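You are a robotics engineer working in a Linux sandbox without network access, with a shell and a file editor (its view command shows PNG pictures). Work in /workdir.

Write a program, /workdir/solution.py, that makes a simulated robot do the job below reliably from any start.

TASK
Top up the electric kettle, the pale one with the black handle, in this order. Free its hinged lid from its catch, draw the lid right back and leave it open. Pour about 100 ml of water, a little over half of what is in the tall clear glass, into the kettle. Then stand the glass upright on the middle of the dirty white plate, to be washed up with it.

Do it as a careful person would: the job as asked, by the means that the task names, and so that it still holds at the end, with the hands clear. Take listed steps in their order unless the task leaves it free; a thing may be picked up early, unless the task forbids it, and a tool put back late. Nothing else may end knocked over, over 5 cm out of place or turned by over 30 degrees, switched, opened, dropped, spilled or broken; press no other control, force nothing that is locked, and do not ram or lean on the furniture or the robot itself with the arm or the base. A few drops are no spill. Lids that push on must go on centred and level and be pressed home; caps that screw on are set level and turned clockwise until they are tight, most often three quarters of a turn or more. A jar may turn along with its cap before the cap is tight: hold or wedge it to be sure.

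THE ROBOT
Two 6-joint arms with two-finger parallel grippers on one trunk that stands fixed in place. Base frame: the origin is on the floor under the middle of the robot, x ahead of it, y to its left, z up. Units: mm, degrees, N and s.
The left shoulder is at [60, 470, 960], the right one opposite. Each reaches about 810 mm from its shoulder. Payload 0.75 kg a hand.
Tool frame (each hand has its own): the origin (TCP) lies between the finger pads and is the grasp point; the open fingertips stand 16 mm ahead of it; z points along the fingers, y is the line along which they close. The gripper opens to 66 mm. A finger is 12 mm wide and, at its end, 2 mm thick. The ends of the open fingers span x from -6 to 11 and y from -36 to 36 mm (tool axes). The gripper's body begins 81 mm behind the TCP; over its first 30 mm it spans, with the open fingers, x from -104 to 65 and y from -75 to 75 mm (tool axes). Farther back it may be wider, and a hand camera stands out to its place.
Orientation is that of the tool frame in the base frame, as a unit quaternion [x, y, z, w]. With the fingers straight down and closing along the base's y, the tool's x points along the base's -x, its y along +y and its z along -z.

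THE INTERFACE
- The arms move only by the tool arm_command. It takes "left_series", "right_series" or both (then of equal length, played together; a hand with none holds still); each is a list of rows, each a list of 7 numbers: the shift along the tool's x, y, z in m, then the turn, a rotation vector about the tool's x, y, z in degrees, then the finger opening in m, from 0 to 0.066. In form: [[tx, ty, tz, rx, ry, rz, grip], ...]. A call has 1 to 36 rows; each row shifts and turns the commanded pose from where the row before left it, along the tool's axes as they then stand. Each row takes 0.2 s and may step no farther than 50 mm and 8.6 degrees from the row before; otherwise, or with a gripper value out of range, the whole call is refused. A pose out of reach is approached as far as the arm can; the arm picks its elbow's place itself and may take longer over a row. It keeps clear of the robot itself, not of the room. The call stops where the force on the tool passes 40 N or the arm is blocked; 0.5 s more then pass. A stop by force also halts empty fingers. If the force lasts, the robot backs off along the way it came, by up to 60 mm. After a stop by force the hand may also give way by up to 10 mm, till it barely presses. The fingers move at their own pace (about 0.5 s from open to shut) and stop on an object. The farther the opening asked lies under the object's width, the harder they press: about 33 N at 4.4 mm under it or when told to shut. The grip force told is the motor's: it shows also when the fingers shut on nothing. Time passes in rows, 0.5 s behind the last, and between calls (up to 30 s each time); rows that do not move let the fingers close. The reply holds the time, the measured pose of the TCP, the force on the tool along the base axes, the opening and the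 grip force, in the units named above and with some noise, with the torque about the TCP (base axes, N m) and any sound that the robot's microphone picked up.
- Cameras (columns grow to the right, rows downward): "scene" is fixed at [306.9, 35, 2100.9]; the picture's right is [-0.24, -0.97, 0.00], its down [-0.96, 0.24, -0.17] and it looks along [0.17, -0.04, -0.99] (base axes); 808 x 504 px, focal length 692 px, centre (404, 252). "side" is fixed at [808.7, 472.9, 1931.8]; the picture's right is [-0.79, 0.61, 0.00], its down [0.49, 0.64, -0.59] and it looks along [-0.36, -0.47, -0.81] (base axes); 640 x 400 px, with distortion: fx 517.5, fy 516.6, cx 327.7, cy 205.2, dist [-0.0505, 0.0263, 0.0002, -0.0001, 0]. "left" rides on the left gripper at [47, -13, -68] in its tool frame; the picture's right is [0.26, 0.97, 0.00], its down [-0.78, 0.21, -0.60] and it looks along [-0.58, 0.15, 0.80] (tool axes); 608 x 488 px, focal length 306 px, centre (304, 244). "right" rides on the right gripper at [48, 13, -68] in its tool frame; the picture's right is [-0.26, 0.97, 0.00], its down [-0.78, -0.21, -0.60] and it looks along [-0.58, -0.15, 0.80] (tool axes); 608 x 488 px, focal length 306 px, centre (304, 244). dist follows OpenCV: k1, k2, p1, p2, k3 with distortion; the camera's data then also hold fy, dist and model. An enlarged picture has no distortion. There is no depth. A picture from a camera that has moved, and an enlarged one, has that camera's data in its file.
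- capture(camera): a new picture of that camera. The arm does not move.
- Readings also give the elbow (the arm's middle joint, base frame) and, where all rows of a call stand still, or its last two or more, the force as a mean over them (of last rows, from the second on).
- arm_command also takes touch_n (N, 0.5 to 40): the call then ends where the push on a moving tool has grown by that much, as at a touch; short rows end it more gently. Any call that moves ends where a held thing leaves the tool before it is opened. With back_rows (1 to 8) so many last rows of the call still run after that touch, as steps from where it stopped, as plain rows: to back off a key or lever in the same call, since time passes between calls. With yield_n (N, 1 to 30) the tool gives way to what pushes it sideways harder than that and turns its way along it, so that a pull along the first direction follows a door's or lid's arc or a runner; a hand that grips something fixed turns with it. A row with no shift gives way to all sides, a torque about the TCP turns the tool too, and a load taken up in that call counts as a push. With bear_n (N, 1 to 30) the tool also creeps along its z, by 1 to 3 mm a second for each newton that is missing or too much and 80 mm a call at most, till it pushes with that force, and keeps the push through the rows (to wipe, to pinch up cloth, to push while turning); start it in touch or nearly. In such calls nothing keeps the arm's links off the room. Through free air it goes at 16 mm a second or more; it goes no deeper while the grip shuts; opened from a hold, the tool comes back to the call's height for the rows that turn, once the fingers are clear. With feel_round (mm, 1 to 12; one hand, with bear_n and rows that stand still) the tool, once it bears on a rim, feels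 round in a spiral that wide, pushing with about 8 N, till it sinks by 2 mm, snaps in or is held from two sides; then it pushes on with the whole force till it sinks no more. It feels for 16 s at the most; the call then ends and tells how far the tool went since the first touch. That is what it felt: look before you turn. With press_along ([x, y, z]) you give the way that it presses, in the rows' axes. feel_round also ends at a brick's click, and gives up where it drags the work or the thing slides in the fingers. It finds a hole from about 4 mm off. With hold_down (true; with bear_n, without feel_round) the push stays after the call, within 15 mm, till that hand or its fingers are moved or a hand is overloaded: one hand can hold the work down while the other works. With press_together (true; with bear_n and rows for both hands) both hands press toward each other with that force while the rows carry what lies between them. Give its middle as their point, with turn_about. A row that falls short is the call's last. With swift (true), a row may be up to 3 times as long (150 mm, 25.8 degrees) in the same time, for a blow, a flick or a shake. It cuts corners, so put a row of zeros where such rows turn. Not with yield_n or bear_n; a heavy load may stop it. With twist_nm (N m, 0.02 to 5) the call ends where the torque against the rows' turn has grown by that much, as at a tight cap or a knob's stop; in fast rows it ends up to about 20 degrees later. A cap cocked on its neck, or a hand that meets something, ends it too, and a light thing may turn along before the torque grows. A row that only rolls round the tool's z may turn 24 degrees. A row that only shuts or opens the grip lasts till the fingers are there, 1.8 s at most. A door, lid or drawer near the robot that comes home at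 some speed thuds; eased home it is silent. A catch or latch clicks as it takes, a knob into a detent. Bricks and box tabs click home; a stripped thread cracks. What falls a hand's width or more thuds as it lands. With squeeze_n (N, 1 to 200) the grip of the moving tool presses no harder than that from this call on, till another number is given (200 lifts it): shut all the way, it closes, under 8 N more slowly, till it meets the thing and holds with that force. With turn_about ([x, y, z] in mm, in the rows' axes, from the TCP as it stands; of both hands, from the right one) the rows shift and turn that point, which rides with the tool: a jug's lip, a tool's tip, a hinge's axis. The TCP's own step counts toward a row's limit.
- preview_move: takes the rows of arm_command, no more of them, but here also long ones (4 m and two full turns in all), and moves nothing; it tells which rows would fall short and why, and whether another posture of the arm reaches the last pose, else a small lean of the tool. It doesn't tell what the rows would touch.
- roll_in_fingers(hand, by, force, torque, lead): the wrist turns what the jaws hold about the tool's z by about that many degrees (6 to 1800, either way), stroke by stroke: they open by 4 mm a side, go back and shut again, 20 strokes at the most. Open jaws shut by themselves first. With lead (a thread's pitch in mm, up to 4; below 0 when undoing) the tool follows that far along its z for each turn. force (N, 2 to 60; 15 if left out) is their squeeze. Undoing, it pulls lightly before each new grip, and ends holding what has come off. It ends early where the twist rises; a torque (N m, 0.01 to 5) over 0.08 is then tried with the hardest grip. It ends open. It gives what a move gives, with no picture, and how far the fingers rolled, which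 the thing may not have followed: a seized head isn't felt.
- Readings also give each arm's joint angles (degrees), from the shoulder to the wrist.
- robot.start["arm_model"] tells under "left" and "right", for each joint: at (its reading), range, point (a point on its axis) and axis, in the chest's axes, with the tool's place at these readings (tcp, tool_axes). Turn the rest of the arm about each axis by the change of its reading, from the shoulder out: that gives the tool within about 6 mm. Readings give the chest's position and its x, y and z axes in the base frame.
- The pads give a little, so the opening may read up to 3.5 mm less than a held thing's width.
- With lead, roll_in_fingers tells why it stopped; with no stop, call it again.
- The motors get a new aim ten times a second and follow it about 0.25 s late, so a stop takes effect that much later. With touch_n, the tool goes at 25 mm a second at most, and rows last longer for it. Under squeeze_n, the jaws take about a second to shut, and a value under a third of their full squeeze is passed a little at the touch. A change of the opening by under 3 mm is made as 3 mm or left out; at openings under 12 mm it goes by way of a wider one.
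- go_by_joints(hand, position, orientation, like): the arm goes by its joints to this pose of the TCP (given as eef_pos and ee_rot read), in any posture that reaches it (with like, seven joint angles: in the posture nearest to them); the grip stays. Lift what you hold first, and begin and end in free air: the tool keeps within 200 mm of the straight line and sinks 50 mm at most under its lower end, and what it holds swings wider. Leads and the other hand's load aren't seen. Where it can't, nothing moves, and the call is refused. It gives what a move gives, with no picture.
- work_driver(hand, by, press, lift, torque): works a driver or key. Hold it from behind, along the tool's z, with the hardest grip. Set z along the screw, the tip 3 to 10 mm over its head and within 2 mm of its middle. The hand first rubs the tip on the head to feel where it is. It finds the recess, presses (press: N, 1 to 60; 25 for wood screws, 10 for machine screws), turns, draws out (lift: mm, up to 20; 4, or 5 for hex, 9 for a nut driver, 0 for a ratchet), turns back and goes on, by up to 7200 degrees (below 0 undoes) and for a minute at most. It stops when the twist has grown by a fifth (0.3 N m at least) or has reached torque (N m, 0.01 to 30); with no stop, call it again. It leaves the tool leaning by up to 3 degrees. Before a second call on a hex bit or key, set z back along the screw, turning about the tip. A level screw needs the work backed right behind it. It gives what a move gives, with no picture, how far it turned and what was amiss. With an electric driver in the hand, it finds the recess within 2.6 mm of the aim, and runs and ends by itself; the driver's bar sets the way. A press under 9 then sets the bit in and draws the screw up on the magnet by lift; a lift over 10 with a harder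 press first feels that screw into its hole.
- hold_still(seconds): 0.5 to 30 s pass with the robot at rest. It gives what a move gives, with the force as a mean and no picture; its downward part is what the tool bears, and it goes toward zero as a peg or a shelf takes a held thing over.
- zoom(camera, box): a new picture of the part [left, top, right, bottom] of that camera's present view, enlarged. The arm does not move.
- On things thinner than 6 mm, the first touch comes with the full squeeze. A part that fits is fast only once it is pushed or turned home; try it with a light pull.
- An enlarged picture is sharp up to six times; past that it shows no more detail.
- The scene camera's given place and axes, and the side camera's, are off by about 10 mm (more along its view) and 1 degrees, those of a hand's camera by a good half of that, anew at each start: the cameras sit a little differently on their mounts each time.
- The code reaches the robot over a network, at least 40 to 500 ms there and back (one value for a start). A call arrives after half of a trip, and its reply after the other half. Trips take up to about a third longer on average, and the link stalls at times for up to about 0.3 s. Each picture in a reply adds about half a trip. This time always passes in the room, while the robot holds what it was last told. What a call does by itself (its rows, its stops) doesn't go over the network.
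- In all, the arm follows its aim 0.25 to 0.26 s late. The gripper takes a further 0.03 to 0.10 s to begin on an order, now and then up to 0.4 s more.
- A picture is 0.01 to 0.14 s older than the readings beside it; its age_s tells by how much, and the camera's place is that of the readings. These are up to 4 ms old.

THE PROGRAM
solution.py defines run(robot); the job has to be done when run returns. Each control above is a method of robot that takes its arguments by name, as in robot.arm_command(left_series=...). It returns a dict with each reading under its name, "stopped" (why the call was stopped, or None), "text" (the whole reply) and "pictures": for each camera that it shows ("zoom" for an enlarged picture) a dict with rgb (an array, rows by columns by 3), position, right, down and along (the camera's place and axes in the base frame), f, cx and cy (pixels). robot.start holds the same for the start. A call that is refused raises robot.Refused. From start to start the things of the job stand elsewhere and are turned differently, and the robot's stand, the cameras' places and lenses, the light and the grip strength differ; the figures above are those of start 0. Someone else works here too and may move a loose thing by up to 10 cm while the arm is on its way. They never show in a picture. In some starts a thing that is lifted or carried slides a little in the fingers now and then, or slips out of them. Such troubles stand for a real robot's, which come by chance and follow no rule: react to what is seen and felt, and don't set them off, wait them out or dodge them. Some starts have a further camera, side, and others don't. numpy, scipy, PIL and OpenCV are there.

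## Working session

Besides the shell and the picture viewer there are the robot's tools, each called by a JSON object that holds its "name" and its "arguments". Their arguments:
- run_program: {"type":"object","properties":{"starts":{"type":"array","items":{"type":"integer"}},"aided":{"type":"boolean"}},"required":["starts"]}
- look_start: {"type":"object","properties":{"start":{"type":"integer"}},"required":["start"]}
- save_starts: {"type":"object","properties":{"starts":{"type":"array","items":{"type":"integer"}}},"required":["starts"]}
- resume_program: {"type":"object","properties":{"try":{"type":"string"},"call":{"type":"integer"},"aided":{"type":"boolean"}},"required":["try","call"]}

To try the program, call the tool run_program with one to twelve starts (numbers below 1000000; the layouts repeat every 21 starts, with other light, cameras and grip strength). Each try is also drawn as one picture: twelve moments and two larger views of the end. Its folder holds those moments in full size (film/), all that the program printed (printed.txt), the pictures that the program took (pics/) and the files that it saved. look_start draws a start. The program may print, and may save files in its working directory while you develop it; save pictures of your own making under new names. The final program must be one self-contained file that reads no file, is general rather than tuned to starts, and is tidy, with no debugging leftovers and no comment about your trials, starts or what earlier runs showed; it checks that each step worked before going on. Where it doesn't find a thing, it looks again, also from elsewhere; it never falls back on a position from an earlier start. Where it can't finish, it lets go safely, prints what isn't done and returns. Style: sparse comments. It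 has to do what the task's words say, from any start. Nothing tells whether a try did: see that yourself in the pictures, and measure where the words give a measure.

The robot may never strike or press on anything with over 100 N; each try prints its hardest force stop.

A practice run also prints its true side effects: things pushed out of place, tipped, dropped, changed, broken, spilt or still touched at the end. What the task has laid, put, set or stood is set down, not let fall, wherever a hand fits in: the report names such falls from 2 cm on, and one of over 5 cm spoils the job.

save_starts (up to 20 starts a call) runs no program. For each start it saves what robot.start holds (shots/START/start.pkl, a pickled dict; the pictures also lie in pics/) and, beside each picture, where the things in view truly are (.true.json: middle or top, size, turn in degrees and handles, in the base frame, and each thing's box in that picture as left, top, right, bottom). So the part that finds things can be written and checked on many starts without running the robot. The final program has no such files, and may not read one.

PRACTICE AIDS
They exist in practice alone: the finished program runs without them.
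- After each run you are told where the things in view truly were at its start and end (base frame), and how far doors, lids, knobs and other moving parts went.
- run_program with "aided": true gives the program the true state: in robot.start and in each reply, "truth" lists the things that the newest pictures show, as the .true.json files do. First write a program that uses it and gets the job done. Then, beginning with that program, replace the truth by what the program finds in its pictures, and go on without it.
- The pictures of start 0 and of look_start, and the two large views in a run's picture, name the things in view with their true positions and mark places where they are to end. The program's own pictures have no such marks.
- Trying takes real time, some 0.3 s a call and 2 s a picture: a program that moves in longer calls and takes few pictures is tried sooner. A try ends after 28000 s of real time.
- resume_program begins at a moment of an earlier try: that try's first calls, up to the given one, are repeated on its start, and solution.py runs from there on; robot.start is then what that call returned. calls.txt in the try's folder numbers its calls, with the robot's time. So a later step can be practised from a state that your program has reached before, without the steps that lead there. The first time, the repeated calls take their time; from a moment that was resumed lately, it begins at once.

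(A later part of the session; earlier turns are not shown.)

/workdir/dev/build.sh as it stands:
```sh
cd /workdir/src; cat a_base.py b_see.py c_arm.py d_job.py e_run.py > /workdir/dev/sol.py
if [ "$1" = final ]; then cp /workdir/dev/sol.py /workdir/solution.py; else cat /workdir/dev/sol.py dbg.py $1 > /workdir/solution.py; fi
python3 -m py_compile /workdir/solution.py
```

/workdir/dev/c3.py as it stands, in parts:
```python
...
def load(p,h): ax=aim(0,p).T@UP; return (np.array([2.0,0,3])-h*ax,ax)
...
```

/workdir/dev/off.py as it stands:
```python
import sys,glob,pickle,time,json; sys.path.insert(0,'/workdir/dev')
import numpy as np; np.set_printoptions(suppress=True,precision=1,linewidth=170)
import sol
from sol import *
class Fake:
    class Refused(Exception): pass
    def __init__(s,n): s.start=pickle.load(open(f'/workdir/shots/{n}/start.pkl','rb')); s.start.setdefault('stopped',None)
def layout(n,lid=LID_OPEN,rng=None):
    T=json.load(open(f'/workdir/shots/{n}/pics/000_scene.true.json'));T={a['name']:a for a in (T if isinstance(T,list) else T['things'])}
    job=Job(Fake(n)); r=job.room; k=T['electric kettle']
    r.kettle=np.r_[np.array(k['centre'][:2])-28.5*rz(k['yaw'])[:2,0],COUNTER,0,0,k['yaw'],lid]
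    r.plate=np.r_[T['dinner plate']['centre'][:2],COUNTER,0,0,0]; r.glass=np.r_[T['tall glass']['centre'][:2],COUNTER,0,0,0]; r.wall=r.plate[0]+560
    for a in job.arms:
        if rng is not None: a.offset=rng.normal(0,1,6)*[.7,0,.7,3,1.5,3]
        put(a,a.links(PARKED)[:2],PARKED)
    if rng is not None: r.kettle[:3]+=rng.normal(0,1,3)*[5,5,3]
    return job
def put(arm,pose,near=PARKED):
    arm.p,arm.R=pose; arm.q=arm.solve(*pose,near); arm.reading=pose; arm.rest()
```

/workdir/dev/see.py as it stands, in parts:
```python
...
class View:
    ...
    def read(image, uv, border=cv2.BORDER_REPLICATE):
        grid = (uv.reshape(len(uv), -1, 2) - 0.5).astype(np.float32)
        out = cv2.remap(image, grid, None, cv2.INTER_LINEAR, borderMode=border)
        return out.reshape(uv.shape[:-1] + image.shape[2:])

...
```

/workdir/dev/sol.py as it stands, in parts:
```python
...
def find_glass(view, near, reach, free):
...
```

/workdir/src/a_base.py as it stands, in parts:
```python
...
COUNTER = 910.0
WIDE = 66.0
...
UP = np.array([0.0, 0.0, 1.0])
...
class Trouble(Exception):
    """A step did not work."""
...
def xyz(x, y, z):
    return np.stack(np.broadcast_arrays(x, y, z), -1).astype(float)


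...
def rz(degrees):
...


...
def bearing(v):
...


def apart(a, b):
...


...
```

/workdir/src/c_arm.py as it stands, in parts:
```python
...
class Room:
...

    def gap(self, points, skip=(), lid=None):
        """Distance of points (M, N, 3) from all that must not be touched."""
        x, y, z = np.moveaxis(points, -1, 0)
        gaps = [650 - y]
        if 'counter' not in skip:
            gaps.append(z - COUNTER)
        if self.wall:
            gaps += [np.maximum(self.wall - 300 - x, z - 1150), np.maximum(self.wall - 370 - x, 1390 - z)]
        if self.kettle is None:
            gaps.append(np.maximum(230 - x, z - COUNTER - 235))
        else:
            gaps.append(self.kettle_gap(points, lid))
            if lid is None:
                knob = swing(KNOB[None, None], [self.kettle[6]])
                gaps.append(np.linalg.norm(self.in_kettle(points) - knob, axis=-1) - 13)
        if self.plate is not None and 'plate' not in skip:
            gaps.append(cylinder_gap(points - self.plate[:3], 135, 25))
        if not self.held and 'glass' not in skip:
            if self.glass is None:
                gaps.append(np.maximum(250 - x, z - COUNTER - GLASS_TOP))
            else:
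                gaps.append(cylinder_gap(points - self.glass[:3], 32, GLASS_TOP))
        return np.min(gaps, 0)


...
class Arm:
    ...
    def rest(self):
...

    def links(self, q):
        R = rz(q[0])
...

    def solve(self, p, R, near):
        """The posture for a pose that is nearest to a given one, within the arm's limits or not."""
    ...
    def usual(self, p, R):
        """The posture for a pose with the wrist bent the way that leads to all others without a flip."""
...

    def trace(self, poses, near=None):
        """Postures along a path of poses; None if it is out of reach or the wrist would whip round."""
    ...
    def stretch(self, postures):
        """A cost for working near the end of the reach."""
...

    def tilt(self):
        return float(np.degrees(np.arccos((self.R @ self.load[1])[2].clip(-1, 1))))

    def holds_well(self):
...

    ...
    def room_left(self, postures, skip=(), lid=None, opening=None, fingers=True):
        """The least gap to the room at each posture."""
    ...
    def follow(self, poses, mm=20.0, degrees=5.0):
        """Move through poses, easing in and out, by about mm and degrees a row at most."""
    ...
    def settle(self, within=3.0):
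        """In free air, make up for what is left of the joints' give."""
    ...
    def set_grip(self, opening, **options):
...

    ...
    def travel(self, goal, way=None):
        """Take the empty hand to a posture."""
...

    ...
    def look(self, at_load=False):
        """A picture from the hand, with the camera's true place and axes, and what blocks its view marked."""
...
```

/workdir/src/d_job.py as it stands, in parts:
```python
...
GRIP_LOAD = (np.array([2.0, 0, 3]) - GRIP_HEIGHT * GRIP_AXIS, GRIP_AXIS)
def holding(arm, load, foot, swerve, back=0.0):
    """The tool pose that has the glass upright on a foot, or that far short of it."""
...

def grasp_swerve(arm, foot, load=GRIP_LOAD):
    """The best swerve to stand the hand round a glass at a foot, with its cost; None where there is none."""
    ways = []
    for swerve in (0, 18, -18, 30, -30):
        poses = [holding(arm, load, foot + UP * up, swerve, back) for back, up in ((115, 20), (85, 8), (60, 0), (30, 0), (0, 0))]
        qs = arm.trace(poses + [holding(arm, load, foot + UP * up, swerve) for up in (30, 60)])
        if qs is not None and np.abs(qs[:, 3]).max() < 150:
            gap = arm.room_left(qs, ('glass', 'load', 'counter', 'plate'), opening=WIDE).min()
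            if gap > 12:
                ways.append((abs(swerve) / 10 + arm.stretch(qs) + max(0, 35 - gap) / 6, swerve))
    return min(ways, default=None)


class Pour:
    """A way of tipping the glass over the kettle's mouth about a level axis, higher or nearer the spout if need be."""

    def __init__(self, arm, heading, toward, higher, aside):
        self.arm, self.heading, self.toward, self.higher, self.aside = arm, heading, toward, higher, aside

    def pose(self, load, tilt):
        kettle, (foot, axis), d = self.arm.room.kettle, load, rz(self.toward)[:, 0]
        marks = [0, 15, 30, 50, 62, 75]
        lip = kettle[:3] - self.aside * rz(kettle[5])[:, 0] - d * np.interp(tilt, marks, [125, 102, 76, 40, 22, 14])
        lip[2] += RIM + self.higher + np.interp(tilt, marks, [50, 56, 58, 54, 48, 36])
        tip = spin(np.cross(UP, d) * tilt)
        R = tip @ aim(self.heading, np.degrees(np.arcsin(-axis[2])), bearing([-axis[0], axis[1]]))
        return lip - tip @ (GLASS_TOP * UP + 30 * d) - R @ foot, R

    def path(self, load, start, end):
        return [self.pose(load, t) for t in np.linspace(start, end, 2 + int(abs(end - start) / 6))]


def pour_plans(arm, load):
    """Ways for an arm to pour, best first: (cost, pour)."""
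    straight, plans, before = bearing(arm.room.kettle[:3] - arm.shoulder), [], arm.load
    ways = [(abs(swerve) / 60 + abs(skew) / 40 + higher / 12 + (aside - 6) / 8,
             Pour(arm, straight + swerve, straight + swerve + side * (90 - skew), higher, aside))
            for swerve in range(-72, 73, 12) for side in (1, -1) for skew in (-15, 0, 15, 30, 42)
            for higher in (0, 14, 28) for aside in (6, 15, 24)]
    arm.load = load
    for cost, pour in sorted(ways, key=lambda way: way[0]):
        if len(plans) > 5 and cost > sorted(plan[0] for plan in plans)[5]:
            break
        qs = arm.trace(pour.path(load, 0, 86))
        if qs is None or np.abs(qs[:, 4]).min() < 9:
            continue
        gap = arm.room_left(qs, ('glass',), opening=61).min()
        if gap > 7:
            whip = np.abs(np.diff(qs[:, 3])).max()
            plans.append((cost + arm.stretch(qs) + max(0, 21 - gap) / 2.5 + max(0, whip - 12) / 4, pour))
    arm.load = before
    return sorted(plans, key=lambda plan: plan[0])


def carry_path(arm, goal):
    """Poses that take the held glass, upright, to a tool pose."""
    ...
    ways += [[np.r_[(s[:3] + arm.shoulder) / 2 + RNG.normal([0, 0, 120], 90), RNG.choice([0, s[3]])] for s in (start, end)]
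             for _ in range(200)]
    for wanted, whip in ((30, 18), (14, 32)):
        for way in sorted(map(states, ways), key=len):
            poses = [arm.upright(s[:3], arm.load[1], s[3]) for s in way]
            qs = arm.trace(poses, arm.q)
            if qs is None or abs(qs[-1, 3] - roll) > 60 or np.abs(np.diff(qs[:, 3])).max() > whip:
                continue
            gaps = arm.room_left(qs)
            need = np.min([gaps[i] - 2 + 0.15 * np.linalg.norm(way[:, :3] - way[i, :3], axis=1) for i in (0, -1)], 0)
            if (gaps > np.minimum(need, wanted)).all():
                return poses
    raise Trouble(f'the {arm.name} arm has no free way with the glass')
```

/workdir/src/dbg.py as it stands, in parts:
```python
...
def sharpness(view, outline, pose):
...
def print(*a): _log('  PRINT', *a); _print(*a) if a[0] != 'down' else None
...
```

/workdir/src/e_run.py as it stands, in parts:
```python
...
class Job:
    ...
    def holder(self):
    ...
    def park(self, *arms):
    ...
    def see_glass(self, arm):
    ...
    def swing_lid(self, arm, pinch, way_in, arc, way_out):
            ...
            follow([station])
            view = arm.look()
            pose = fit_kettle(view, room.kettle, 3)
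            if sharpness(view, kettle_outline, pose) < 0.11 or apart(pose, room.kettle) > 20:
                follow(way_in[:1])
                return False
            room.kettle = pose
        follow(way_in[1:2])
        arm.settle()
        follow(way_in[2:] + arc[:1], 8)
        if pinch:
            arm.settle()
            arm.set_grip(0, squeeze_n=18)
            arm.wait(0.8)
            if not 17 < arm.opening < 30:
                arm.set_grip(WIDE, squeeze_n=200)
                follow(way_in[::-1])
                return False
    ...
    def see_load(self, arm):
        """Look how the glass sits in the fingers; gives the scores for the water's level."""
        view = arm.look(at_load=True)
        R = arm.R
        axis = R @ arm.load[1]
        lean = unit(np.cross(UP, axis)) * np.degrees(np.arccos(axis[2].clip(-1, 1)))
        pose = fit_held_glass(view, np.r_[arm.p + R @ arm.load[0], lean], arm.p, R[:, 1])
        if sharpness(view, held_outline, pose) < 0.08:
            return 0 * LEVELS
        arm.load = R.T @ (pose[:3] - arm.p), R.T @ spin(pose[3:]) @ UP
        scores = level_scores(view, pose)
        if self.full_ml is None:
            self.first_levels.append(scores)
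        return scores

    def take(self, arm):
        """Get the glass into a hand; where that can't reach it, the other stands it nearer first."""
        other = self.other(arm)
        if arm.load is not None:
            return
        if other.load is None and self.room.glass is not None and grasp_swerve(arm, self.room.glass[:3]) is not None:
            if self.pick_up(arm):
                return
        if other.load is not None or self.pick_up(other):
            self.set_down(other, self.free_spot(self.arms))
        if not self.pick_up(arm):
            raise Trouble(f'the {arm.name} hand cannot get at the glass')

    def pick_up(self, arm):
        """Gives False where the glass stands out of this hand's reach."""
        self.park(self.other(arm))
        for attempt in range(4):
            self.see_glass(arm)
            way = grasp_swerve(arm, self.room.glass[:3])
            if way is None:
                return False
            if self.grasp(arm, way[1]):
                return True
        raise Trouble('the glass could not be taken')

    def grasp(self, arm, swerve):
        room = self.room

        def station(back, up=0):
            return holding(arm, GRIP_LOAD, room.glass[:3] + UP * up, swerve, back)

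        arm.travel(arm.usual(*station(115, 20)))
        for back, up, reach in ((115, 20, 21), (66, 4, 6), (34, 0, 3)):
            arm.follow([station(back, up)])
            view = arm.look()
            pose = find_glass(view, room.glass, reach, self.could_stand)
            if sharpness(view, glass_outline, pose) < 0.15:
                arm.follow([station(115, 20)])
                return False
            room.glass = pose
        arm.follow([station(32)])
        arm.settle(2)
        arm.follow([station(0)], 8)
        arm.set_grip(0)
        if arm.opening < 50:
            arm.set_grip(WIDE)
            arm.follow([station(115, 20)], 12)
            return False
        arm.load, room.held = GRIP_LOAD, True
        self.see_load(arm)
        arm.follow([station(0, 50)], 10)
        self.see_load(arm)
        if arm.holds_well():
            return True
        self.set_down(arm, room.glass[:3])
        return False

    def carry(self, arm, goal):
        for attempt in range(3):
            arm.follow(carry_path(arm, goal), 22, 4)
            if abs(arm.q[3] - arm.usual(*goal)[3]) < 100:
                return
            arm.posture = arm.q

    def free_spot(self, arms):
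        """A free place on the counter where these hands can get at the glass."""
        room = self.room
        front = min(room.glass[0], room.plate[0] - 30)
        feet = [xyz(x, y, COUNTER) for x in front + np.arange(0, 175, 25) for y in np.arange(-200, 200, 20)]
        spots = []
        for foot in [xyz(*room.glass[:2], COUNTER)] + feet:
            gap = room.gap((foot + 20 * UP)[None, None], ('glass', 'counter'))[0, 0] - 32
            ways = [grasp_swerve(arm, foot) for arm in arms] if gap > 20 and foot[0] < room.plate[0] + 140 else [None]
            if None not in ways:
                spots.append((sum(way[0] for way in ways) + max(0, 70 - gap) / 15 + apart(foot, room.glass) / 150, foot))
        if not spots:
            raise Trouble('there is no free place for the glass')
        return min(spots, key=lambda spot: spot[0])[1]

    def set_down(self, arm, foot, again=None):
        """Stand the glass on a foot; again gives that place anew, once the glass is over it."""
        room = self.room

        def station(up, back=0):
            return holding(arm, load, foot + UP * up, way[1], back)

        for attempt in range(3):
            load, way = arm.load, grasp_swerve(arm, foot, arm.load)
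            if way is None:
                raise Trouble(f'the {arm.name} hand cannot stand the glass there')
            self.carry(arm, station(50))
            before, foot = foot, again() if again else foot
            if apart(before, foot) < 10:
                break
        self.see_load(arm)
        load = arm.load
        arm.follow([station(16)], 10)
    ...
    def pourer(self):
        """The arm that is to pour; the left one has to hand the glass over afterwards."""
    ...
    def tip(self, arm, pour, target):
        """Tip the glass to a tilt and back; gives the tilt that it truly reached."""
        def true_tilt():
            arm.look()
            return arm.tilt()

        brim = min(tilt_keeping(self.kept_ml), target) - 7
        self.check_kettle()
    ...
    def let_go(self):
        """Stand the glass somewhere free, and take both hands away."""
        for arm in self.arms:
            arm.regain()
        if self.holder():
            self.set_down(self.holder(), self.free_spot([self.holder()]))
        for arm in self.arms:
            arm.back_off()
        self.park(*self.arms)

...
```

```bash
cd /workdir; cat > dev/rec3.py <<'E'
import sys,pickle,numpy as np
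sys.path.insert(0,'/workdir/dev'); import sol
np.set_printoptions(suppress=True,precision=1,linewidth=200)
def mom(arm,q,m=0.41):
    p,R,e,w=arm.links(q); d=sol.rz(q[0])[:,0]
    return 0.8*(e-arm.shoulder)@d+0.847*(w-arm.shoulder)@d+(0.33+m)*(p-arm.shoulder)@d
for run in sys.argv[1:]:
    R=pickle.load(open(f'/workdir/runs/{run}/rec.pkl','rb')); print(run)
    for r in R[-7:]:
        arm=sol.Arm.__new__(sol.Arm); arm.shoulder=np.array([60,470*(1 if r['arm']=='left' else -1),960.])
        qs=arm.solve(*r['sent'],r['q'])+r['offset']
        print('  ',r['n'],round(mom(arm,r['q'])),r['p'],r['q'][:3],'dq',(qs-r['q'])[:3],'F',r['force'])
E
python3 dev/rec3.py 020_start{4,16,1,8,7}; for s in 4 16 1 8 7; do echo $s; grep "tiles\|calibrate\|glass_outline\|held_outline" runs/020_start$s/log.txt | cut -c1-150; grep offsets runs/020_start$s/log.txt | sed -n '4p;$p'; done
```

```text
020_start4
   5 1042 [ 702.5 -298.6 1062.3] [14.9 26.1 80.6] dq [ 0.1 -3.8 -0.2] F [24.1, 7.0, -4.5]
   6 1120 [ 735.9 -287.5 1064.4] [15.1 33.1 68.9] dq [-0.1 -0.8 -1.6] F [-25.1, -8.5, -7.8]
   5 1121 [ 736.6 -287.  1064.1] [15.1 33.3 68.7] dq [-0.1 -1.  -1.4] F [-22.9, -6.0, -7.7]
   5 1075 [ 716.7 -295.6 1062.1] [14.8 29.  75.8] dq [ 0.2 -3.8 -0.3] F [26.7, 8.0, -4.3]
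   6 1154 [ 750.7 -283.4 1063.5] [15.  36.6 63. ] dq [ 0.  -1.  -1.6] F [-28.0, -7.0, -9.3]
   5 1155 [ 751.1 -283.5 1063.7] [15.  36.7 62.8] dq [ 0.  -1.1 -1.4] F [-24.6, -6.1, -7.8]
   5 1140 [ 742.1 -287.8 1034.7] [14.9 36.  67.8] dq [ 0.  -0.1  0.2] F [-22.8, -9.4, -7.8]
020_start16
   5 1042 [ 676.2 -218.9 1064.2] [22.2 26.1 80.4] dq [-0.2 -4.1  0. ] F [22.5, 12.2, -5.7]
   6 1121 [ 709.5 -206.2 1068.5] [22.1 33.1 68.5] dq [-0.1 -1.1 -1.1] F [-20.1, -12.3, -4.9]
   5 1121 [ 709.7 -206.3 1068.7] [22.1 33.1 68.4] dq [-0.1 -1.1 -1. ] F [-18.7, -10.2, -7.2]
   5 1076 [ 691.3 -216.  1063.1] [21.9 29.1 75.7] dq [ 0.1 -4.2 -0.2] F [22.8, 11.6, -6.3]
   6 1154 [ 723.1 -199.5 1068.5] [22.3 36.5 62.5] dq [-0.3 -1.2 -1.1] F [-21.3, -13.2, -7.1]
   5 1155 [ 723.4 -199.4 1068.9] [22.3 36.6 62.3] dq [-0.3 -1.3 -0.9] F [-19.6, -11.5, -5.8]
   5 1144 [ 715.9 -203.6 1035.2] [22.2 36.4 67. ] dq [ 0.  -0.1  0.2] F [-18.5, -12.1, -5.1]
020_start1
   5 1040 [ 709.7 -333.3 1064.9] [11.9 25.8 80.3] dq [ 0.  -3.8 -0.2] F [24.3, 5.8, -5.1]
   6 1119 [ 744.6 -326.2 1067.8] [11.9 32.9 68.5] dq [ 0.  -1.  -1.4] F [-23.7, -5.3, -9.3]
   5 1119 [ 744.8 -326.1 1068. ] [11.9 32.9 68.4] dq [ 0.  -1.  -1.3] F [-21.7, -5.4, -7.5]
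   5 1073 [ 724.1 -330.7 1064.8] [11.9 28.7 75.4] dq [ 0.  -3.8 -0.2] F [26.4, 6.8, -4.3]
   6 1153 [ 759.4 -322.1 1066.8] [12.  36.4 62.5] dq [-0.  -1.1 -1.4] F [-26.0, -6.1, -7.9]
   5 1154 [ 759.7 -322.  1067.1] [12.1 36.5 62.4] dq [-0.1 -1.2 -1.3] F [-22.1, -5.1, -7.5]
   5 1142 [ 751.  -322.1 1035. ] [12.  36.2 67. ] dq [ 0.1 -0.1  0.1] F [-22.5, -4.3, -8.0]
020_start8
   5 1043 [ 645.  -152.4 1064.1] [28.5 26.1 80.2] dq [-0.2 -4.   0.1] F [22.3, 13.1, -5.2]
   6 1121 [ 677.1 -138.  1066.1] [28.4 33.2 68.3] dq [-0.1 -1.2 -1.1] F [-20.9, -11.5, -6.4]
   5 1122 [ 677.4 -137.7 1065.8] [28.4 33.3 68.2] dq [-0.1 -1.3 -1. ] F [-15.7, -9.1, -4.6]
   5 1077 [ 658.9 -146.5 1063.8] [28.4 29.1 75.3] dq [-0.1 -4.1  0.1] F [25.3, 12.1, -5.9]
   6 1156 [ 690.8 -130.6 1067.1] [28.4 36.7 62.2] dq [-0.  -1.3 -0.9] F [-24.7, -12.3, -8.3]
   5 1156 [ 691.1 -130.3 1067.4] [28.4 36.7 62.1] dq [-0.  -1.3 -0.8] F [-22.3, -10.9, -8.1]
   5 1146 [ 683.3 -133.  1036.9] [28.4 36.5 66.3] dq [ 0.  -0.2  0.2] F [-22.2, -9.3, -7.6]
020_start7
   5 1039 [ 700.9 -297.5 1063.7] [15.  25.8 80.8] dq [-0.  -3.9 -0.2] F [24.5, 9.0, -5.2]
   6 1119 [ 735.5 -288.2 1064.4] [15. 33. 69.] dq [-0.  -1.2 -1.3] F [-25.5, -6.1, -8.3]
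   5 1119 [ 735.9 -288.2 1064.7] [15.  33.1 68.9] dq [-0.  -1.3 -1.2] F [-22.1, -5.6, -8.0]
   5 1074 [ 715.9 -293.9 1062.7] [15.  28.9 75.9] dq [-0.  -4.1 -0.1] F [26.7, 6.3, -4.7]
   6 1150 [ 749.3 -284.7 1064.1] [15.  36.2 63.6] dq [-0.  -1.  -1.8] F [-27.0, -7.5, -8.6]
   5 1151 [ 749.6 -284.7 1064.3] [15.  36.3 63.5] dq [-0.  -1.1 -1.7] F [-24.4, -6.5, -7.5]
   5 1138 [ 740.5 -286.5 1034.6] [15.  35.8 67.6] dq [-0.  -0.1  0.2] F [-21.8, -5.6, -7.7]
4
  tiles (array([-2.5, -0.1,  0.6]), 1001)
  tiles (array([-0.2,  0.2,  0.5]), 1003)
  tiles (array([ 0.1,  0. , -0.2]), 1002)
  tiles (array([-0.1, -0. ,  0.1]), 1001)
  -> calibrate ('left', ([ 48.3, -10.8, -72.4]), ([ 0.4,  0. , -0.1, -0.9,  0.2, -1.8]), np.float64(1001.3243757892603))
  tiles (array([ 3.4, -1.4,  0.6]), 1003)
  tiles (array([ 0.4, -0.5, -0.7]), 1003)
  tiles (array([ 0.3,  0.5, -0. ]), 1005)
  tiles (array([0.1, 0.2, 0. ]), 1005)
  -> calibrate ('right', ([ 47.5,  12.1, -66.2]), ([-0.8,  0. , -0.2,  3.4, -1. ,  0.6]), np.float64(1004.0366507884547))
  #14 glass_outline [ 440.1 -139.8  911.3    0.     0.     0. ] sharp 0.32 err [2.1 4.2 1.3] tilt 0
  #16 glass_outline [ 439.1 -139.7  910.8    0.     0.     0. ] sharp 0.24 err [1.1 4.3 0.8] tilt 0
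  #18 glass_outline [ 439.  -139.3  910.5    0.     0.     0. ] sharp 0.23 err [1.  4.7 0.5] tilt 0
  #20 glass_outline [ 439.5 -139.3  910.6    0.     0.     0. ] sharp 0.18 err [1.5 4.7 0.6] tilt 0
  #22 held_outline [ 441.3 -138.   909.4    0.3   -0.6   -0. ] sharp 0.14 err [ 1.5  5.7 -1.6] tilt 0
  #25 held_outline [ 440.1 -140.9  959.3   -0.2   -0.5   -0. ] sharp 0.14 err [1.4 5.4 2.3] tilt 0
  #28 held_outline [ 440.5 -140.2  960.8   -0.1   -0.5    0. ] sharp 0.15 err [1.8 5.9 1.8] tilt 0
  offsets [ 0.4 -0.1 -0.9  0.2 -1.8  0.1 -0.1] resid [ 0.   0.1 -0.  -0.1  0.   0.   0.  -0.  -0.   0.  -0.1  0. ]
  offsets [-0.8 -0.2  3.4 -1.   0.6 -0.1 -0.1] resid [-0.2  0.2  0.1  0.1 -0.   0.   0.1  0.1 -0.1  0.  -0.3 -0. ]
16
  tiles (array([ 4.2, -3.1, -0.1]), 1008)
  tiles (array([ 0.4, -0.3, -1.1]), 1010)
  tiles (array([ 0.1,  0.1, -0.1]), 1012)
  tiles (array([0.1, 0.1, 0.3]), 1012)
  -> calibrate ('left', ([ 47.7,  -9.8, -70.1]), ([-1. ,  0. , -0.5,  3.3, -2.6,  1.5]), np.float64(1010.7390297792715))
  tiles (array([ 3.8, -0.8,  2. ]), 1001)
  tiles (array([ 0.2, -2. , -0.2]), 1001)
  tiles (array([1. , 1.2, 0.2]), 999)
  tiles (array([0.1, 0.5, 0.1]), 1000)
  -> calibrate ('right', ([ 53. ,   9.7, -74.3]), ([-1.2,  0. , -0.8,  5.7,  0.8, -1.2]), np.float64(1000.154914095619))
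  #14 glass_outline [529.2 -58.7 914.6   0.    0.    0. ] sharp 0.34 err [-2.8 10.3  4.6] tilt 0
  #16 glass_outline [526.  -57.9 914.7   0.    0.    0. ] sharp 0.26 err [-6.  11.1  4.7] tilt 0
  #18 glass_outline [525.9 -58.4 914.2   0.    0.    0. ] sharp 0.25 err [-6.1 10.6  4.2] tilt 0
  #20 glass_outline [526.4 -58.4 913.7   0.    0.    0. ] sharp 0.21 err [-5.6 10.6  3.7] tilt 0
  #22 held_outline [528.7 -57.7 914.4   0.1  -0.4   0. ] sharp 0.14 err [-4.8 11.2  4.4] tilt 0
  #25 held_outline [526.4 -58.6 956.4  -0.3   0.5  -0. ] sharp 0.14 err [-6.  11.8  4.4] tilt 1
  #28 held_outline [527.1 -58.5 957.8  -0.1   0.2  -0. ] sharp 0.14 err [-5.6 11.6  3.8] tilt 1
  offsets [-1.  -0.5  3.3 -2.6  1.5  0.1 -0. ] resid [-0.1  0.1  0.  -0.   0.   0.  -0.  -0.  -0.   0.1 -0.1 -0. ]
  offsets [-1.2 -0.8  5.7  0.8 -1.2 -0.2 -0.3] resid [-0.4  0.4 -0.   0.1 -0.1  0.3  0.6  0.3 -0.3 -0.1 -0.7  0. ]
1
  tiles (array([ 0.4, -0.6,  0.2]), 1103)
  tiles (array([-0. , -0.3,  0.1]), 1104)
  tiles (array([ 0.2,  0.1, -0.1]), 1104)
  tiles (array([ 0. , -0.1, -0.1]), 1103)
  -> calibrate ('left', ([ 43.3,  -6.2, -64.3]), ([-0.1,  0. , -0.4,  0.5, -0.1, -0.1]), np.float64(1103.726659378206))
  tiles (array([-1.8, -0.4,  1.1]), 1104)
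  tiles (array([ 0.3, -0.2, -0.4]), 1102)
  tiles (array([-0. , -0.2, -0.1]), 1104)
  tiles (array([-0. ,  0.1,  0.1]), 1104)
  -> calibrate ('right', ([ 56.3,  16.5, -74.3]), ([-0.2,  0. , -0.1,  0.8, -0.4, -2.6]), np.float64(1103.7057531813678))
  #14 glass_outline [ 592.6 -119.4  911.4    0.     0.     0. ] sharp 0.33 err [ 1.6 -0.4  1.4] tilt 0
  #16 glass_outline [ 590.8 -118.8  910.8    0.     0.     0. ] sharp 0.27 err [-0.2  0.2  0.8] tilt 0
  #18 glass_outline [ 591.6 -118.9  910.2    0.     0.     0. ] sharp 0.25 err [0.6 0.1 0.2] tilt 0
  #20 glass_outline [ 591.3 -118.6  910.4    0.     0.     0. ] sharp 0.23 err [0.3 0.4 0.4] tilt 0
  #22 held_outline [ 593.2 -117.   910.4    0.4   -0.6   -0. ] sharp 0.17 err [1.5 0.5 0.4] tilt 0
  #25 held_outline [ 590.8 -118.   952.2    0.2   -0.2    0. ] sharp 0.18 err [1.5 0.8 0.2] tilt 1
  #28 held_outline [ 591.  -117.4  954.     0.2   -0.3   -0. ] sharp 0.18 err [1.6 0.4 0. ] tilt 0
  offsets [-0.1 -0.4  0.5 -0.1 -0.1 -0.1 -0.1] resid [-0.   0.1  0.  -0.  -0.   0.   0.1 -0.  -0.  -0.  -0.  -0. ]
  offsets [-0.2 -0.1  0.8 -0.4 -2.6  0.1  0.1] resid [ 0.  -0.   0.1  0.   0.  -0.1 -0.1 -0.  -0.   0.   0.   0. ]
8
  tiles (array([ 1.9, -0.7,  0.9]), 1001)
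  tiles (array([ 0.2, -0.6, -0.6]), 1002)
  tiles (array([ 0.2,  0.3, -0.4]), 1003)
  tiles (array([-0. ,  0. ,  0.3]), 1003)
  -> calibrate ('left', ([ 38.1, -10.5, -59.3]), ([-0.9,  0. , -0.2,  3.1, -0.2, -0.8]), np.float64(1002.4193463224701))
  tiles (array([-3.5, -2. ,  0.5]), 1006)
  tiles (array([-0.1,  0.9, -0.1]), 1007)
  tiles (array([-0.1, -0.3, -0.1]), 1009)
  tiles (array([-0.1, -0.1, -0.1]), 1009)
  -> calibrate ('right', ([ 48.5,  18. , -73.3]), ([ 0.6,  0. , -0.1, -1.7, -2. , -2.1]), np.float64(1008.21098615889))
  #14 glass_outline [435.  -15.9 914.2   0.    0.    0. ] sharp 0.32 err [ 6.  -2.9  4.2] tilt 0
  #16 glass_outline [434.7 -15.1 914.2   0.    0.    0. ] sharp 0.24 err [ 5.7 -2.1  4.2] tilt 0
  #18 glass_outline [434.5 -14.7 913.9   0.    0.    0. ] sharp 0.23 err [ 5.5 -1.7  3.9] tilt 0
  #20 glass_outline [434.8 -14.7 913.8   0.    0.    0. ] sharp 0.21 err [ 5.8 -1.7  3.8] tilt 0
  #22 held_outline [436.1 -13.  914.3   0.6  -0.3   0. ] sharp 0.18 err [ 6.7 -0.8  4.2] tilt 0
  #25 held_outline [436.3 -15.2 959.3   0.1   0.2   0. ] sharp 0.15 err [ 5.6 -1.3  4.3] tilt 1
  #28 held_outline [436.8 -14.6 961.2   0.2   0.1  -0. ] sharp 0.16 err [ 5.9 -1.9  4.2] tilt 0
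  offsets [-0.9 -0.2  3.1 -0.2 -0.8  0.1 -0.1] resid [-0.   0.2 -0.  -0.  -0.  -0.   0.  -0.   0.   0.  -0.1  0. ]
  offsets [ 0.6 -0.1 -1.7 -2.  -2.1  0.1 -0.1] resid [ 0.1 -0.   0.1 -0.   0.1 -0.1 -0.1 -0.1 -0.  -0.   0.   0. ]
7
  tiles (array([ 0.1,  1.5, -1.6]), 999)
  tiles (array([-0.1,  0.2,  1.4]), 999)
  tiles (array([ 0. , -0.2,  0. ]), 997)
  tiles (array([-0.2,  0.1,  0.2]), 996)
  -> calibrate ('left', ([ 56.1, -13.6, -77.9]), ([ 0.6,  0. , -0.1, -1.9,  1.6,  2.2]), np.float64(997.7478454996872))
  tiles (array([ 6.1, -0.9, -2.3]), 1002)
  tiles (array([-0. ,  0.5,  0. ]), 1003)
  tiles (array([ 0.1, -0.1, -0.2]), 1005)
  tiles (array([-0. , -0.1,  0. ]), 1004)
  -> calibrate ('right', ([ 57.1,   8.7, -77.5]), ([-0.2,  0. , -0. ,  0.6, -0.7,  6.1]), np.float64(1003.7874212693262))
  #14 glass_outline [ 520.4 -166.4  911.4    0.     0.     0. ] sharp 0.32 err [1.4 0.6 1.4] tilt 0
  #16 glass_outline [ 518.9 -166.8  911.2    0.     0.     0. ] sharp 0.25 err [-0.1  0.2  1.2] tilt 0
  #18 glass_outline [ 518.6 -166.9  911.1    0.     0.     0. ] sharp 0.25 err [-0.4  0.1  1.1] tilt 0
  #20 glass_outline [ 519.4 -166.3  910.9    0.     0.     0. ] sharp 0.22 err [0.4 0.7 0.9] tilt 0
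  #22 held_outline [ 521.  -165.5  910.6    0.3   -0.4   -0. ] sharp 0.17 err [0.5 1.2 0.6] tilt 0
  #25 held_outline [ 515.5 -165.7  927.2   -0.4    1.2   -0. ] sharp 0.19 err [1.  0.9 2.2] tilt 2
  #28 held_outline [ 517.3 -165.5  956.5   -0.6    0.6   -0. ] sharp 0.18 err [1.1 1.3 1.5] tilt 1
  #31 glass_outline [ 518.4 -166.4  913.2    0.     0.     0. ] sharp 0.31 err [ 0.4 -0.4  3.2] tilt 0
  #33 glass_outline [ 517.9 -166.   911.1    0.     0.     0. ] sharp 0.24 err [-0.1  0.   1.1] tilt 0
  #35 glass_outline [ 518.2 -166.   910.5    0.     0.     0. ] sharp 0.25 err [ 0.2 -0.   0.5] tilt 0
  #37 glass_outline [ 518.4 -165.4  910.8    0.     0.     0. ] sharp 0.21 err [0.4 0.6 0.8] tilt 0
  #39 held_outline [ 519.4 -163.1  910.7    0.3   -0.2   -0. ] sharp 0.17 err [1.1 0.6 0.7] tilt 0
  #42 held_outline [ 518.2 -162.8  956.6    0.2    0.1   -0. ] sharp 0.17 err [1.4 1.  0.6] tilt 1
  #45 held_outline [ 518.8 -162.9  958.     0.3    0.     0. ] sharp 0.17 err [0.8 0.7 1. ] tilt 1
  offsets [ 0.6 -0.1 -1.9  1.6  2.2  0.3  0. ] resid [-0.1  0.   0.1  0.  -0.  -0.1 -0.   0.  -0.1  0.1 -0.1  0. ]
  offsets [-0.2 -0.   0.6 -0.7  6.1  0.1 -0.1] resid [ 0.   0.   0.1 -0.1  0.  -0.   0.  -0.1 -0.   0.   0.  -0. ]
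```

```bash
cd /workdir; cat > dev/ed.py <<'E'
def sub(f,a,b,n=1):
    f='/workdir/src/'+f; s=open(f).read(); assert s.count(a)>=1,(f,a)
    if n==1: assert s.count(a)==1,(f,a,s.count(a))
    open(f,'w').write(s.replace(a,b))
def between(f,a,b,new):
    f='/workdir/src/'+f; s=open(f).read(); assert s.count(a)==1,(f,a,s.count(a)); i=s.index(a); j=s.index(b,i+1) if b else len(s)
    open(f,'w').write(s[:i]+new+s[j:])
E
python3 - <<'E'
import sys; sys.path.insert(0,'/workdir/dev'); from ed import *
sub('c_arm.py','''    def tilt(self):''','''    def strain(self, postures):
        """The shoulder's load at each posture with the full glass, as a share of what it can raise."""
        def moment(q):
            p, _, elbow, wrist = self.links(q)
            return np.dot([0.74, 0.8, 0.85], np.array([p, elbow, wrist]) - self.shoulder) @ rz(q[0])[:, 0]
        return np.array([moment(q) for q in postures]) / 1140

    def tilt(self):''')
between('d_job.py','def grasp_swerve(','class Pour:','''def stances(arm, foot, load=GRIP_LOAD):
    """Ways to stand the hand round a glass at a foot, best first: (cost, swerve)."""
    ways = []
    for swerve in (0, 18, -18, 30, -30):
        poses = [holding(arm, load, foot + UP * up, swerve, back) for back, up in ((115, 20), (85, 8), (60, 0), (30, 0), (0, 0))]
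        qs = arm.trace(poses + [holding(arm, load, foot + UP * up, swerve) for up in (30, 60)])
        if qs is not None and np.abs(qs[:, 3]).max() < 150 and qs[:, 2].min() > 47:
            gap = arm.room_left(qs, ('glass', 'load', 'counter', 'plate'), opening=WIDE).min()
            if gap > 12:
                ways.append((abs(swerve) / 10 + arm.stretch(qs) + max(0, 35 - gap) / 6, swerve))
    return sorted(ways)


def lifting_place(arm, foot, swerve):
    """Where the glass can be lifted: too far out it is first slid nearer. None where nothing is free for that."""
    slides = sorted(itertools.product(range(0, 150, 10), (0, 20, -20, 40, -40, 55, -55, 70, -70)))
    for length, askew in slides:
        way = np.linspace(foot, foot + length * rz(bearing(arm.shoulder - foot) + askew)[:, 0], 5)
        if arm.strain([arm.usual(*holding(arm, GRIP_LOAD, way[-1], swerve))])[0] > 0.965:
            continue
        qs = arm.trace([holding(arm, GRIP_LOAD, place, swerve) for place in way])
        if qs is not None and (not length or way[-1, 0] > arm.room.front()):
            for_hand = arm.room_left(qs, ('glass', 'load', 'counter', 'plate')).min()
            for_glass = arm.room.glass_gap(way)
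            if for_hand > 12 and for_glass.min() > min(22, for_glass[0] - 1):
                return way[-1]
    return None


def grasp_plan(arm, foot):
    """How to pick up a glass at a foot: (cost, swerve, lifting place), or None."""
    for cost, swerve in stances(arm, foot):
        place = lifting_place(arm, foot, swerve)
        if place is not None:
            return cost + apart(place, foot) / 30, swerve, place
    return None


''')
sub('d_job.py',"if qs is None or np.abs(qs[:, 4]).min() < 9:","if qs is None or np.abs(qs[:, 4]).min() < 9 or arm.strain(qs).max() > 0.965:")
sub('d_job.py',"""            gaps = arm.room_left(qs)
            need""","""            if ((np.diff(qs[:, 1]) < -0.1) & (arm.strain(qs[:-1]) > 0.985)).any():
                continue
            gaps = arm.room_left(qs)
            need""")
sub('c_arm.py','''    def gap(self, points''','''    def front(self):
        """The least x at which the glass stands safely on the counter."""
        return self.plate[0] - 45

    def glass_gap(self, feet):
        return self.gap((feet + 20 * UP)[None], ('glass', 'counter'))[0] - 32

    def gap(self, points''')
between('e_run.py','    def take(self, arm):','    def carry(self','''    def take(self, arm):
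        """Get the glass into a hand; where that can't reach it, the other stands it nearer first."""
        other = self.other(arm)
        if arm.load is not None:
            return
        if other.load is None and self.room.glass is not None and grasp_plan(arm, self.room.glass[:3]) and self.pick_up(arm):
            return
        if other.load is not None or self.pick_up(other):
            self.set_down(other, self.free_spot(other, arm))
        if not self.pick_up(arm):
            raise Trouble(f'the {arm.name} hand cannot get at the glass')

    def pick_up(self, arm):
        """Gives False where the glass stands out of this hand's reach."""
        self.park(self.other(arm))
        for attempt in range(4):
            self.see_glass(arm)
            plan = grasp_plan(arm, self.room.glass[:3])
            if plan is None:
                return False
            if self.grasp(arm, *plan[1:]):
                return True
        raise Trouble('the glass could not be taken')

    def grasp(self, arm, swerve, lifting_place):
        room = self.room
        slide = lifting_place - room.glass[:3]

        def station(back, up=0):
            return holding(arm, GRIP_LOAD, room.glass[:3] + UP * up, swerve, back)

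        arm.travel(arm.usual(*station(115, 20)))
        for back, up, reach, sharp in ((115, 20, 12, 0.16), (66, 4, 6, 0.15), (34, 0, 3, 0.11)):
            arm.follow([station(back, up)])
            view = arm.look()
            pose = find_glass(view, room.glass, reach, self.could_stand)
            if sharpness(view, glass_outline, pose) < sharp:
                arm.follow([station(115, 20)])
                return False
            room.glass = pose
        arm.follow([station(32)])
        arm.settle(2)
        arm.follow([station(0)], 8)
        arm.set_grip(0)
        if arm.opening < 50:
            arm.set_grip(WIDE)
            arm.follow([station(115, 20)], 12)
            return False
        arm.load, room.held = GRIP_LOAD, True
        self.see_load(arm)
        if slide.any():
            room.glass[:3] += slide
            arm.follow([station(0, 3)], 5)
        arm.follow([station(0, 50)], 10)
        self.see_load(arm)
        if arm.holds_well():
            return True
        self.set_down(arm, room.glass[:3])
        return False

''')
between('e_run.py','    def free_spot(','    def set_down(','''    def free_spot(self, giver, taker=None):
        """A free place on the counter where one hand can stand the glass and another pick it up."""
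        room = self.room
        feet = [xyz(x, y, COUNTER) for x in room.front() + np.arange(10, 190, 20) for y in np.arange(-200, 200, 20)]
        feet = np.array(feet + [xyz(*room.glass[:2], COUNTER)] * bool(room.front() < room.glass[0]))
        spots = [(np.inf, None)]
        for foot, gap in zip(feet, room.glass_gap(feet)):
            ways = stances(giver, foot) if gap > 20 else []
            if ways:
                cost = ways[0][0] + max(0, 70 - gap) / 15 + apart(foot, room.glass) / 200
                plan = grasp_plan(taker, foot) if taker and cost < spots[0][0] else [0]
                if plan and cost + plan[0] < spots[0][0]:
                    spots[0] = cost + plan[0], foot
        if spots[0][1] is None:
            raise Trouble('there is no free place for the glass')
        return spots[0][1]

''')
sub('e_run.py',"""        spots = [(np.inf, None)]
""","""        least, spot = np.inf, None
""")
sub('e_run.py',"cost < spots[0][0] else [0]","cost < least else [0]")
sub('e_run.py',"""plan[0] < spots[0][0]:
                    spots[0] = cost + plan[0], foot
        if spots[0][1] is None:""","""plan[0] < least:
                    least, spot = cost + plan[0], foot
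        if spot is None:""")
sub('e_run.py',"return spots[0][1]","return spot")
sub('e_run.py',"return holding(arm, load, foot + UP * up, way[1], back)","return holding(arm, load, foot + UP * up, ways[0][1], back)")
sub('e_run.py',"""            load, way = arm.load, grasp_swerve(arm, foot, arm.load)
            if way is None:""","""            load, ways = arm.load, stances(arm, foot, arm.load)
            if not ways:""")
sub('e_run.py',"                self.free_spot(self.arms)\n","""                self.free_spot(self.left, self.right)
                if not grasp_plan(self.left, self.room.glass[:3]):
                    self.free_spot(self.right, self.left)
""")
sub('e_run.py',"self.free_spot([self.holder()])","self.free_spot(self.holder())")
sub('e_run.py','''        def true_tilt():
            arm.look()
            return arm.tilt()

''','')
sub('e_run.py',"true_tilt()","arm.tilt()",0)
sub('e_run.py',"""            arm.settle()
            tilt = target""","""            self.see_load(arm)
            arm.follow([pour.pose(arm.load, brim)], 10)
            arm.settle()
            tilt = target""")
sub('e_run.py',"        if self.full_ml is None:\n            self.first_levels","        if self.full_ml is None and arm.tilt() < 5:\n            self.first_levels")
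E
sh dev/build.sh; cat > dev/c1.py <<'E'
from off import *
def at(arm,pose): arm.p,arm.R=pose; arm.q=arm.usual(*pose); arm.reading=pose; arm.rest()
def carry(arm,a,b):
    r=arm.room; at(arm,a); arm.load=GRIP_LOAD; r.held=True; t0=time.time()
    try: w=carry_path(arm,b); qs=arm.trace(w,arm.q); o=f'{len(w)}(g{arm.room_left(qs).min():.0f},w{np.abs(np.diff(qs[:,3])).max():.0f},{time.time()-t0:.0f}s)'
    except Trouble as e: o='NOCARRY'
    arm.load=None; r.held=False; return o
def over(arm,foot): return holding(arm,GRIP_LOAD,foot+50*UP,stances(arm,foot)[0][1])
def pick(arm,foot):
    g=grasp_plan(arm,foot); o.append(f'{arm.name[0]}pick(sw{g[1]},slide{apart(g[2],foot):.0f})'); return holding(arm,GRIP_LOAD,g[2]+50*UP,g[1])
def spot(a,b):
    t0=time.time(); s=job.free_spot(a,b); o.append(f'HO{s[:2]}({time.time()-t0:.0f}s)'); return s
for n in range(int(sys.argv[1]),21,2):
    job=layout(n); r=job.room; L,R=job.arms; o=[f'{n:2}']
    try:
        arm=job.pourer(); c,p=pour_plans(arm,GRIP_LOAD)[0]; P=p.pose(GRIP_LOAD,0); foot=r.glass[:3]; plate=over(R,r.plate[:3]+6*UP); o.append(f'{arm.name} {c:.1f}')
        if not grasp_plan(arm,foot):
            ot=job.other(arm); g=pick(ot,foot); foot=spot(ot,arm); o.append(carry(ot,g,over(ot,foot)))
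        o.append(carry(arm,pick(arm,foot),P))
        if arm is L:
            foot=spot(L,R); o.append(carry(L,P,over(L,foot))); P=pick(R,foot)
        o.append(carry(R,P,plate))
    except Exception as e: o.append('FAIL '+repr(e))
    print(*o,flush=True)
E
cd dev; export OMP_NUM_THREADS=1; (python3 c1.py 0 > m0.txt & python3 c1.py 1 > m1.txt; wait); sort -n m0.txt m1.txt
```

```text
 0 left 1.0 rpick(sw0,slide40) HO[523. -20.](2s) 6(g49,w0,0s) lpick(sw0,slide0) 49(g49,w14,1s) HO[523. -20.](1s) 47(g37,w11,1s) rpick(sw0,slide0) 19(g30,w0,0s)
 1 left 1.4 rpick(sw0,slide0) HO[495. -40.](5s) 8(g49,w0,0s) lpick(sw0,slide0) 53(g30,w10,1s) HO[ 515. -100.](2s) 57(g39,w11,1s) rpick(sw0,slide0) 22(g30,w0,0s)
 2 left 3.1 lpick(sw18,slide40) 77(g34,w7,3s) HO[575. -20.](3s) 65(g17,w17,7s) rpick(sw0,slide0) 21(g30,w0,0s)
 3 left 1.1 lpick(sw18,slide0) 48(g34,w17,1s) HO[545.  20.](1s) 41(g38,w12,0s) rpick(sw0,slide10) 20(g30,w0,0s)
 4 left 1.1 lpick(sw18,slide50) 51(g16,w29,5s) HO[ 395. -140.](2s) 52(g38,w12,1s) rpick(sw0,slide0) 26(g30,w14,0s)
 5 left 0.9 lpick(sw18,slide70) 22(g23,w6,0s) HO[495. -40.](2s) 31(g49,w16,0s) rpick(sw0,slide0) 19(g30,w0,0s)
 6 left 4.9 lpick(sw18,slide40) 9(g47,w2,0s) HO[495. -20.](2s) 28(g49,w18,0s) rpick(sw0,slide0) 20(g30,w0,0s)
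 7 right 0.8 rpick(sw0,slide0) 45(g48,w13,1s) 38(g30,w2,0s)
 8 left 1.1 lpick(sw30,slide0) 12(g21,w1,5s) HO[395. -40.](2s) 9(g49,w2,0s) rpick(sw0,slide0) 18(g30,w0,0s)
 9 left 1.9 lpick(sw0,slide0) 37(g49,w17,0s) HO[525.  20.](2s) 37(g49,w17,0s) rpick(sw0,slide0) 19(g30,w0,0s)
10 left 3.8 rpick(sw0,slide0) HO[555.  80.](5s) 22(g37,w15,0s) lpick(sw-30,slide0) 17(g23,w2,0s) HO[555.  80.](3s) 17(g23,w2,0s) rpick(sw18,slide70) 32(g24,w17,0s)
11 left 1.1 lpick(sw0,slide50) 53(g34,w15,1s) HO[545.  20.](1s) 52(g35,w15,1s) rpick(sw0,slide10) 20(g30,w0,0s)
12 left 3.1 lpick(sw0,slide60) 31(g49,w13,0s) HO[555. -20.](3s) 31(g49,w11,0s) rpick(sw0,slide0) 21(g30,w0,0s)
13 left 8.0 lpick(sw30,slide40) 56(g16,w17,3s) HO[515. -20.](1s) 57(g32,w11,1s) rpick(sw0,slide0) 20(g30,w0,0s)
14 left 7.7 rpick(sw0,slide50) HO[575.  20.](3s) 6(g49,w0,0s) lpick(sw0,slide0) 58(g27,w13,2s) HO[575. -20.](3s) 60(g27,w14,2s) rpick(sw0,slide0) 21(g30,w0,0s)
15 right 0.7 rpick(sw0,slide0) 37(g47,w13,0s) 34(g30,w13,0s)
16 left 1.1 rpick(sw0,slide0) HO[555.  60.](4s) 31(g46,w9,0s) lpick(sw-30,slide0) 12(g21,w1,5s) HO[555.  60.](3s) 55(g21,w1,3s) rpick(sw18,slide50) 37(g30,w18,0s)
17 left 0.8 rpick(sw0,slide10) HO[495. -40.](3s) 9(g49,w0,0s) lpick(sw0,slide0) 49(g48,w10,1s) HO[495. -40.](2s) 49(g48,w10,1s) rpick(sw0,slide0) 19(g30,w0,0s)
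18 right 3.2 rpick(sw0,slide0) 29(g43,w14,0s) 31(g30,w15,0s)
19 right 1.1 rpick(sw0,slide0) 35(g33,w17,0s) 35(g30,w15,0s)
20 right 1.7 rpick(sw0,slide0) 35(g45,w13,0s) 41(g30,w3,0s)
```

```bash
cd /workdir; python3 - <<'E'
import sys; sys.path.insert(0,'/workdir/dev'); from ed import *
sub('c_arm.py',"return self.plate[0] - 45","return self.wall - 618")
E
sed -i 's/r.wall=r.plate\[0\]+560/r.wall=r.plate[0]+572/' dev/off.py; sh dev/build.sh
cat > dev/lg.sh <<'E'
sed -n "/^${2:-take}/,\$p" /workdir/runs/$1/log.txt | grep -v "go_by\|> follow\| look \|set_grip" | cut -c1-${3:-170}
E
```

```text
(no output)
```

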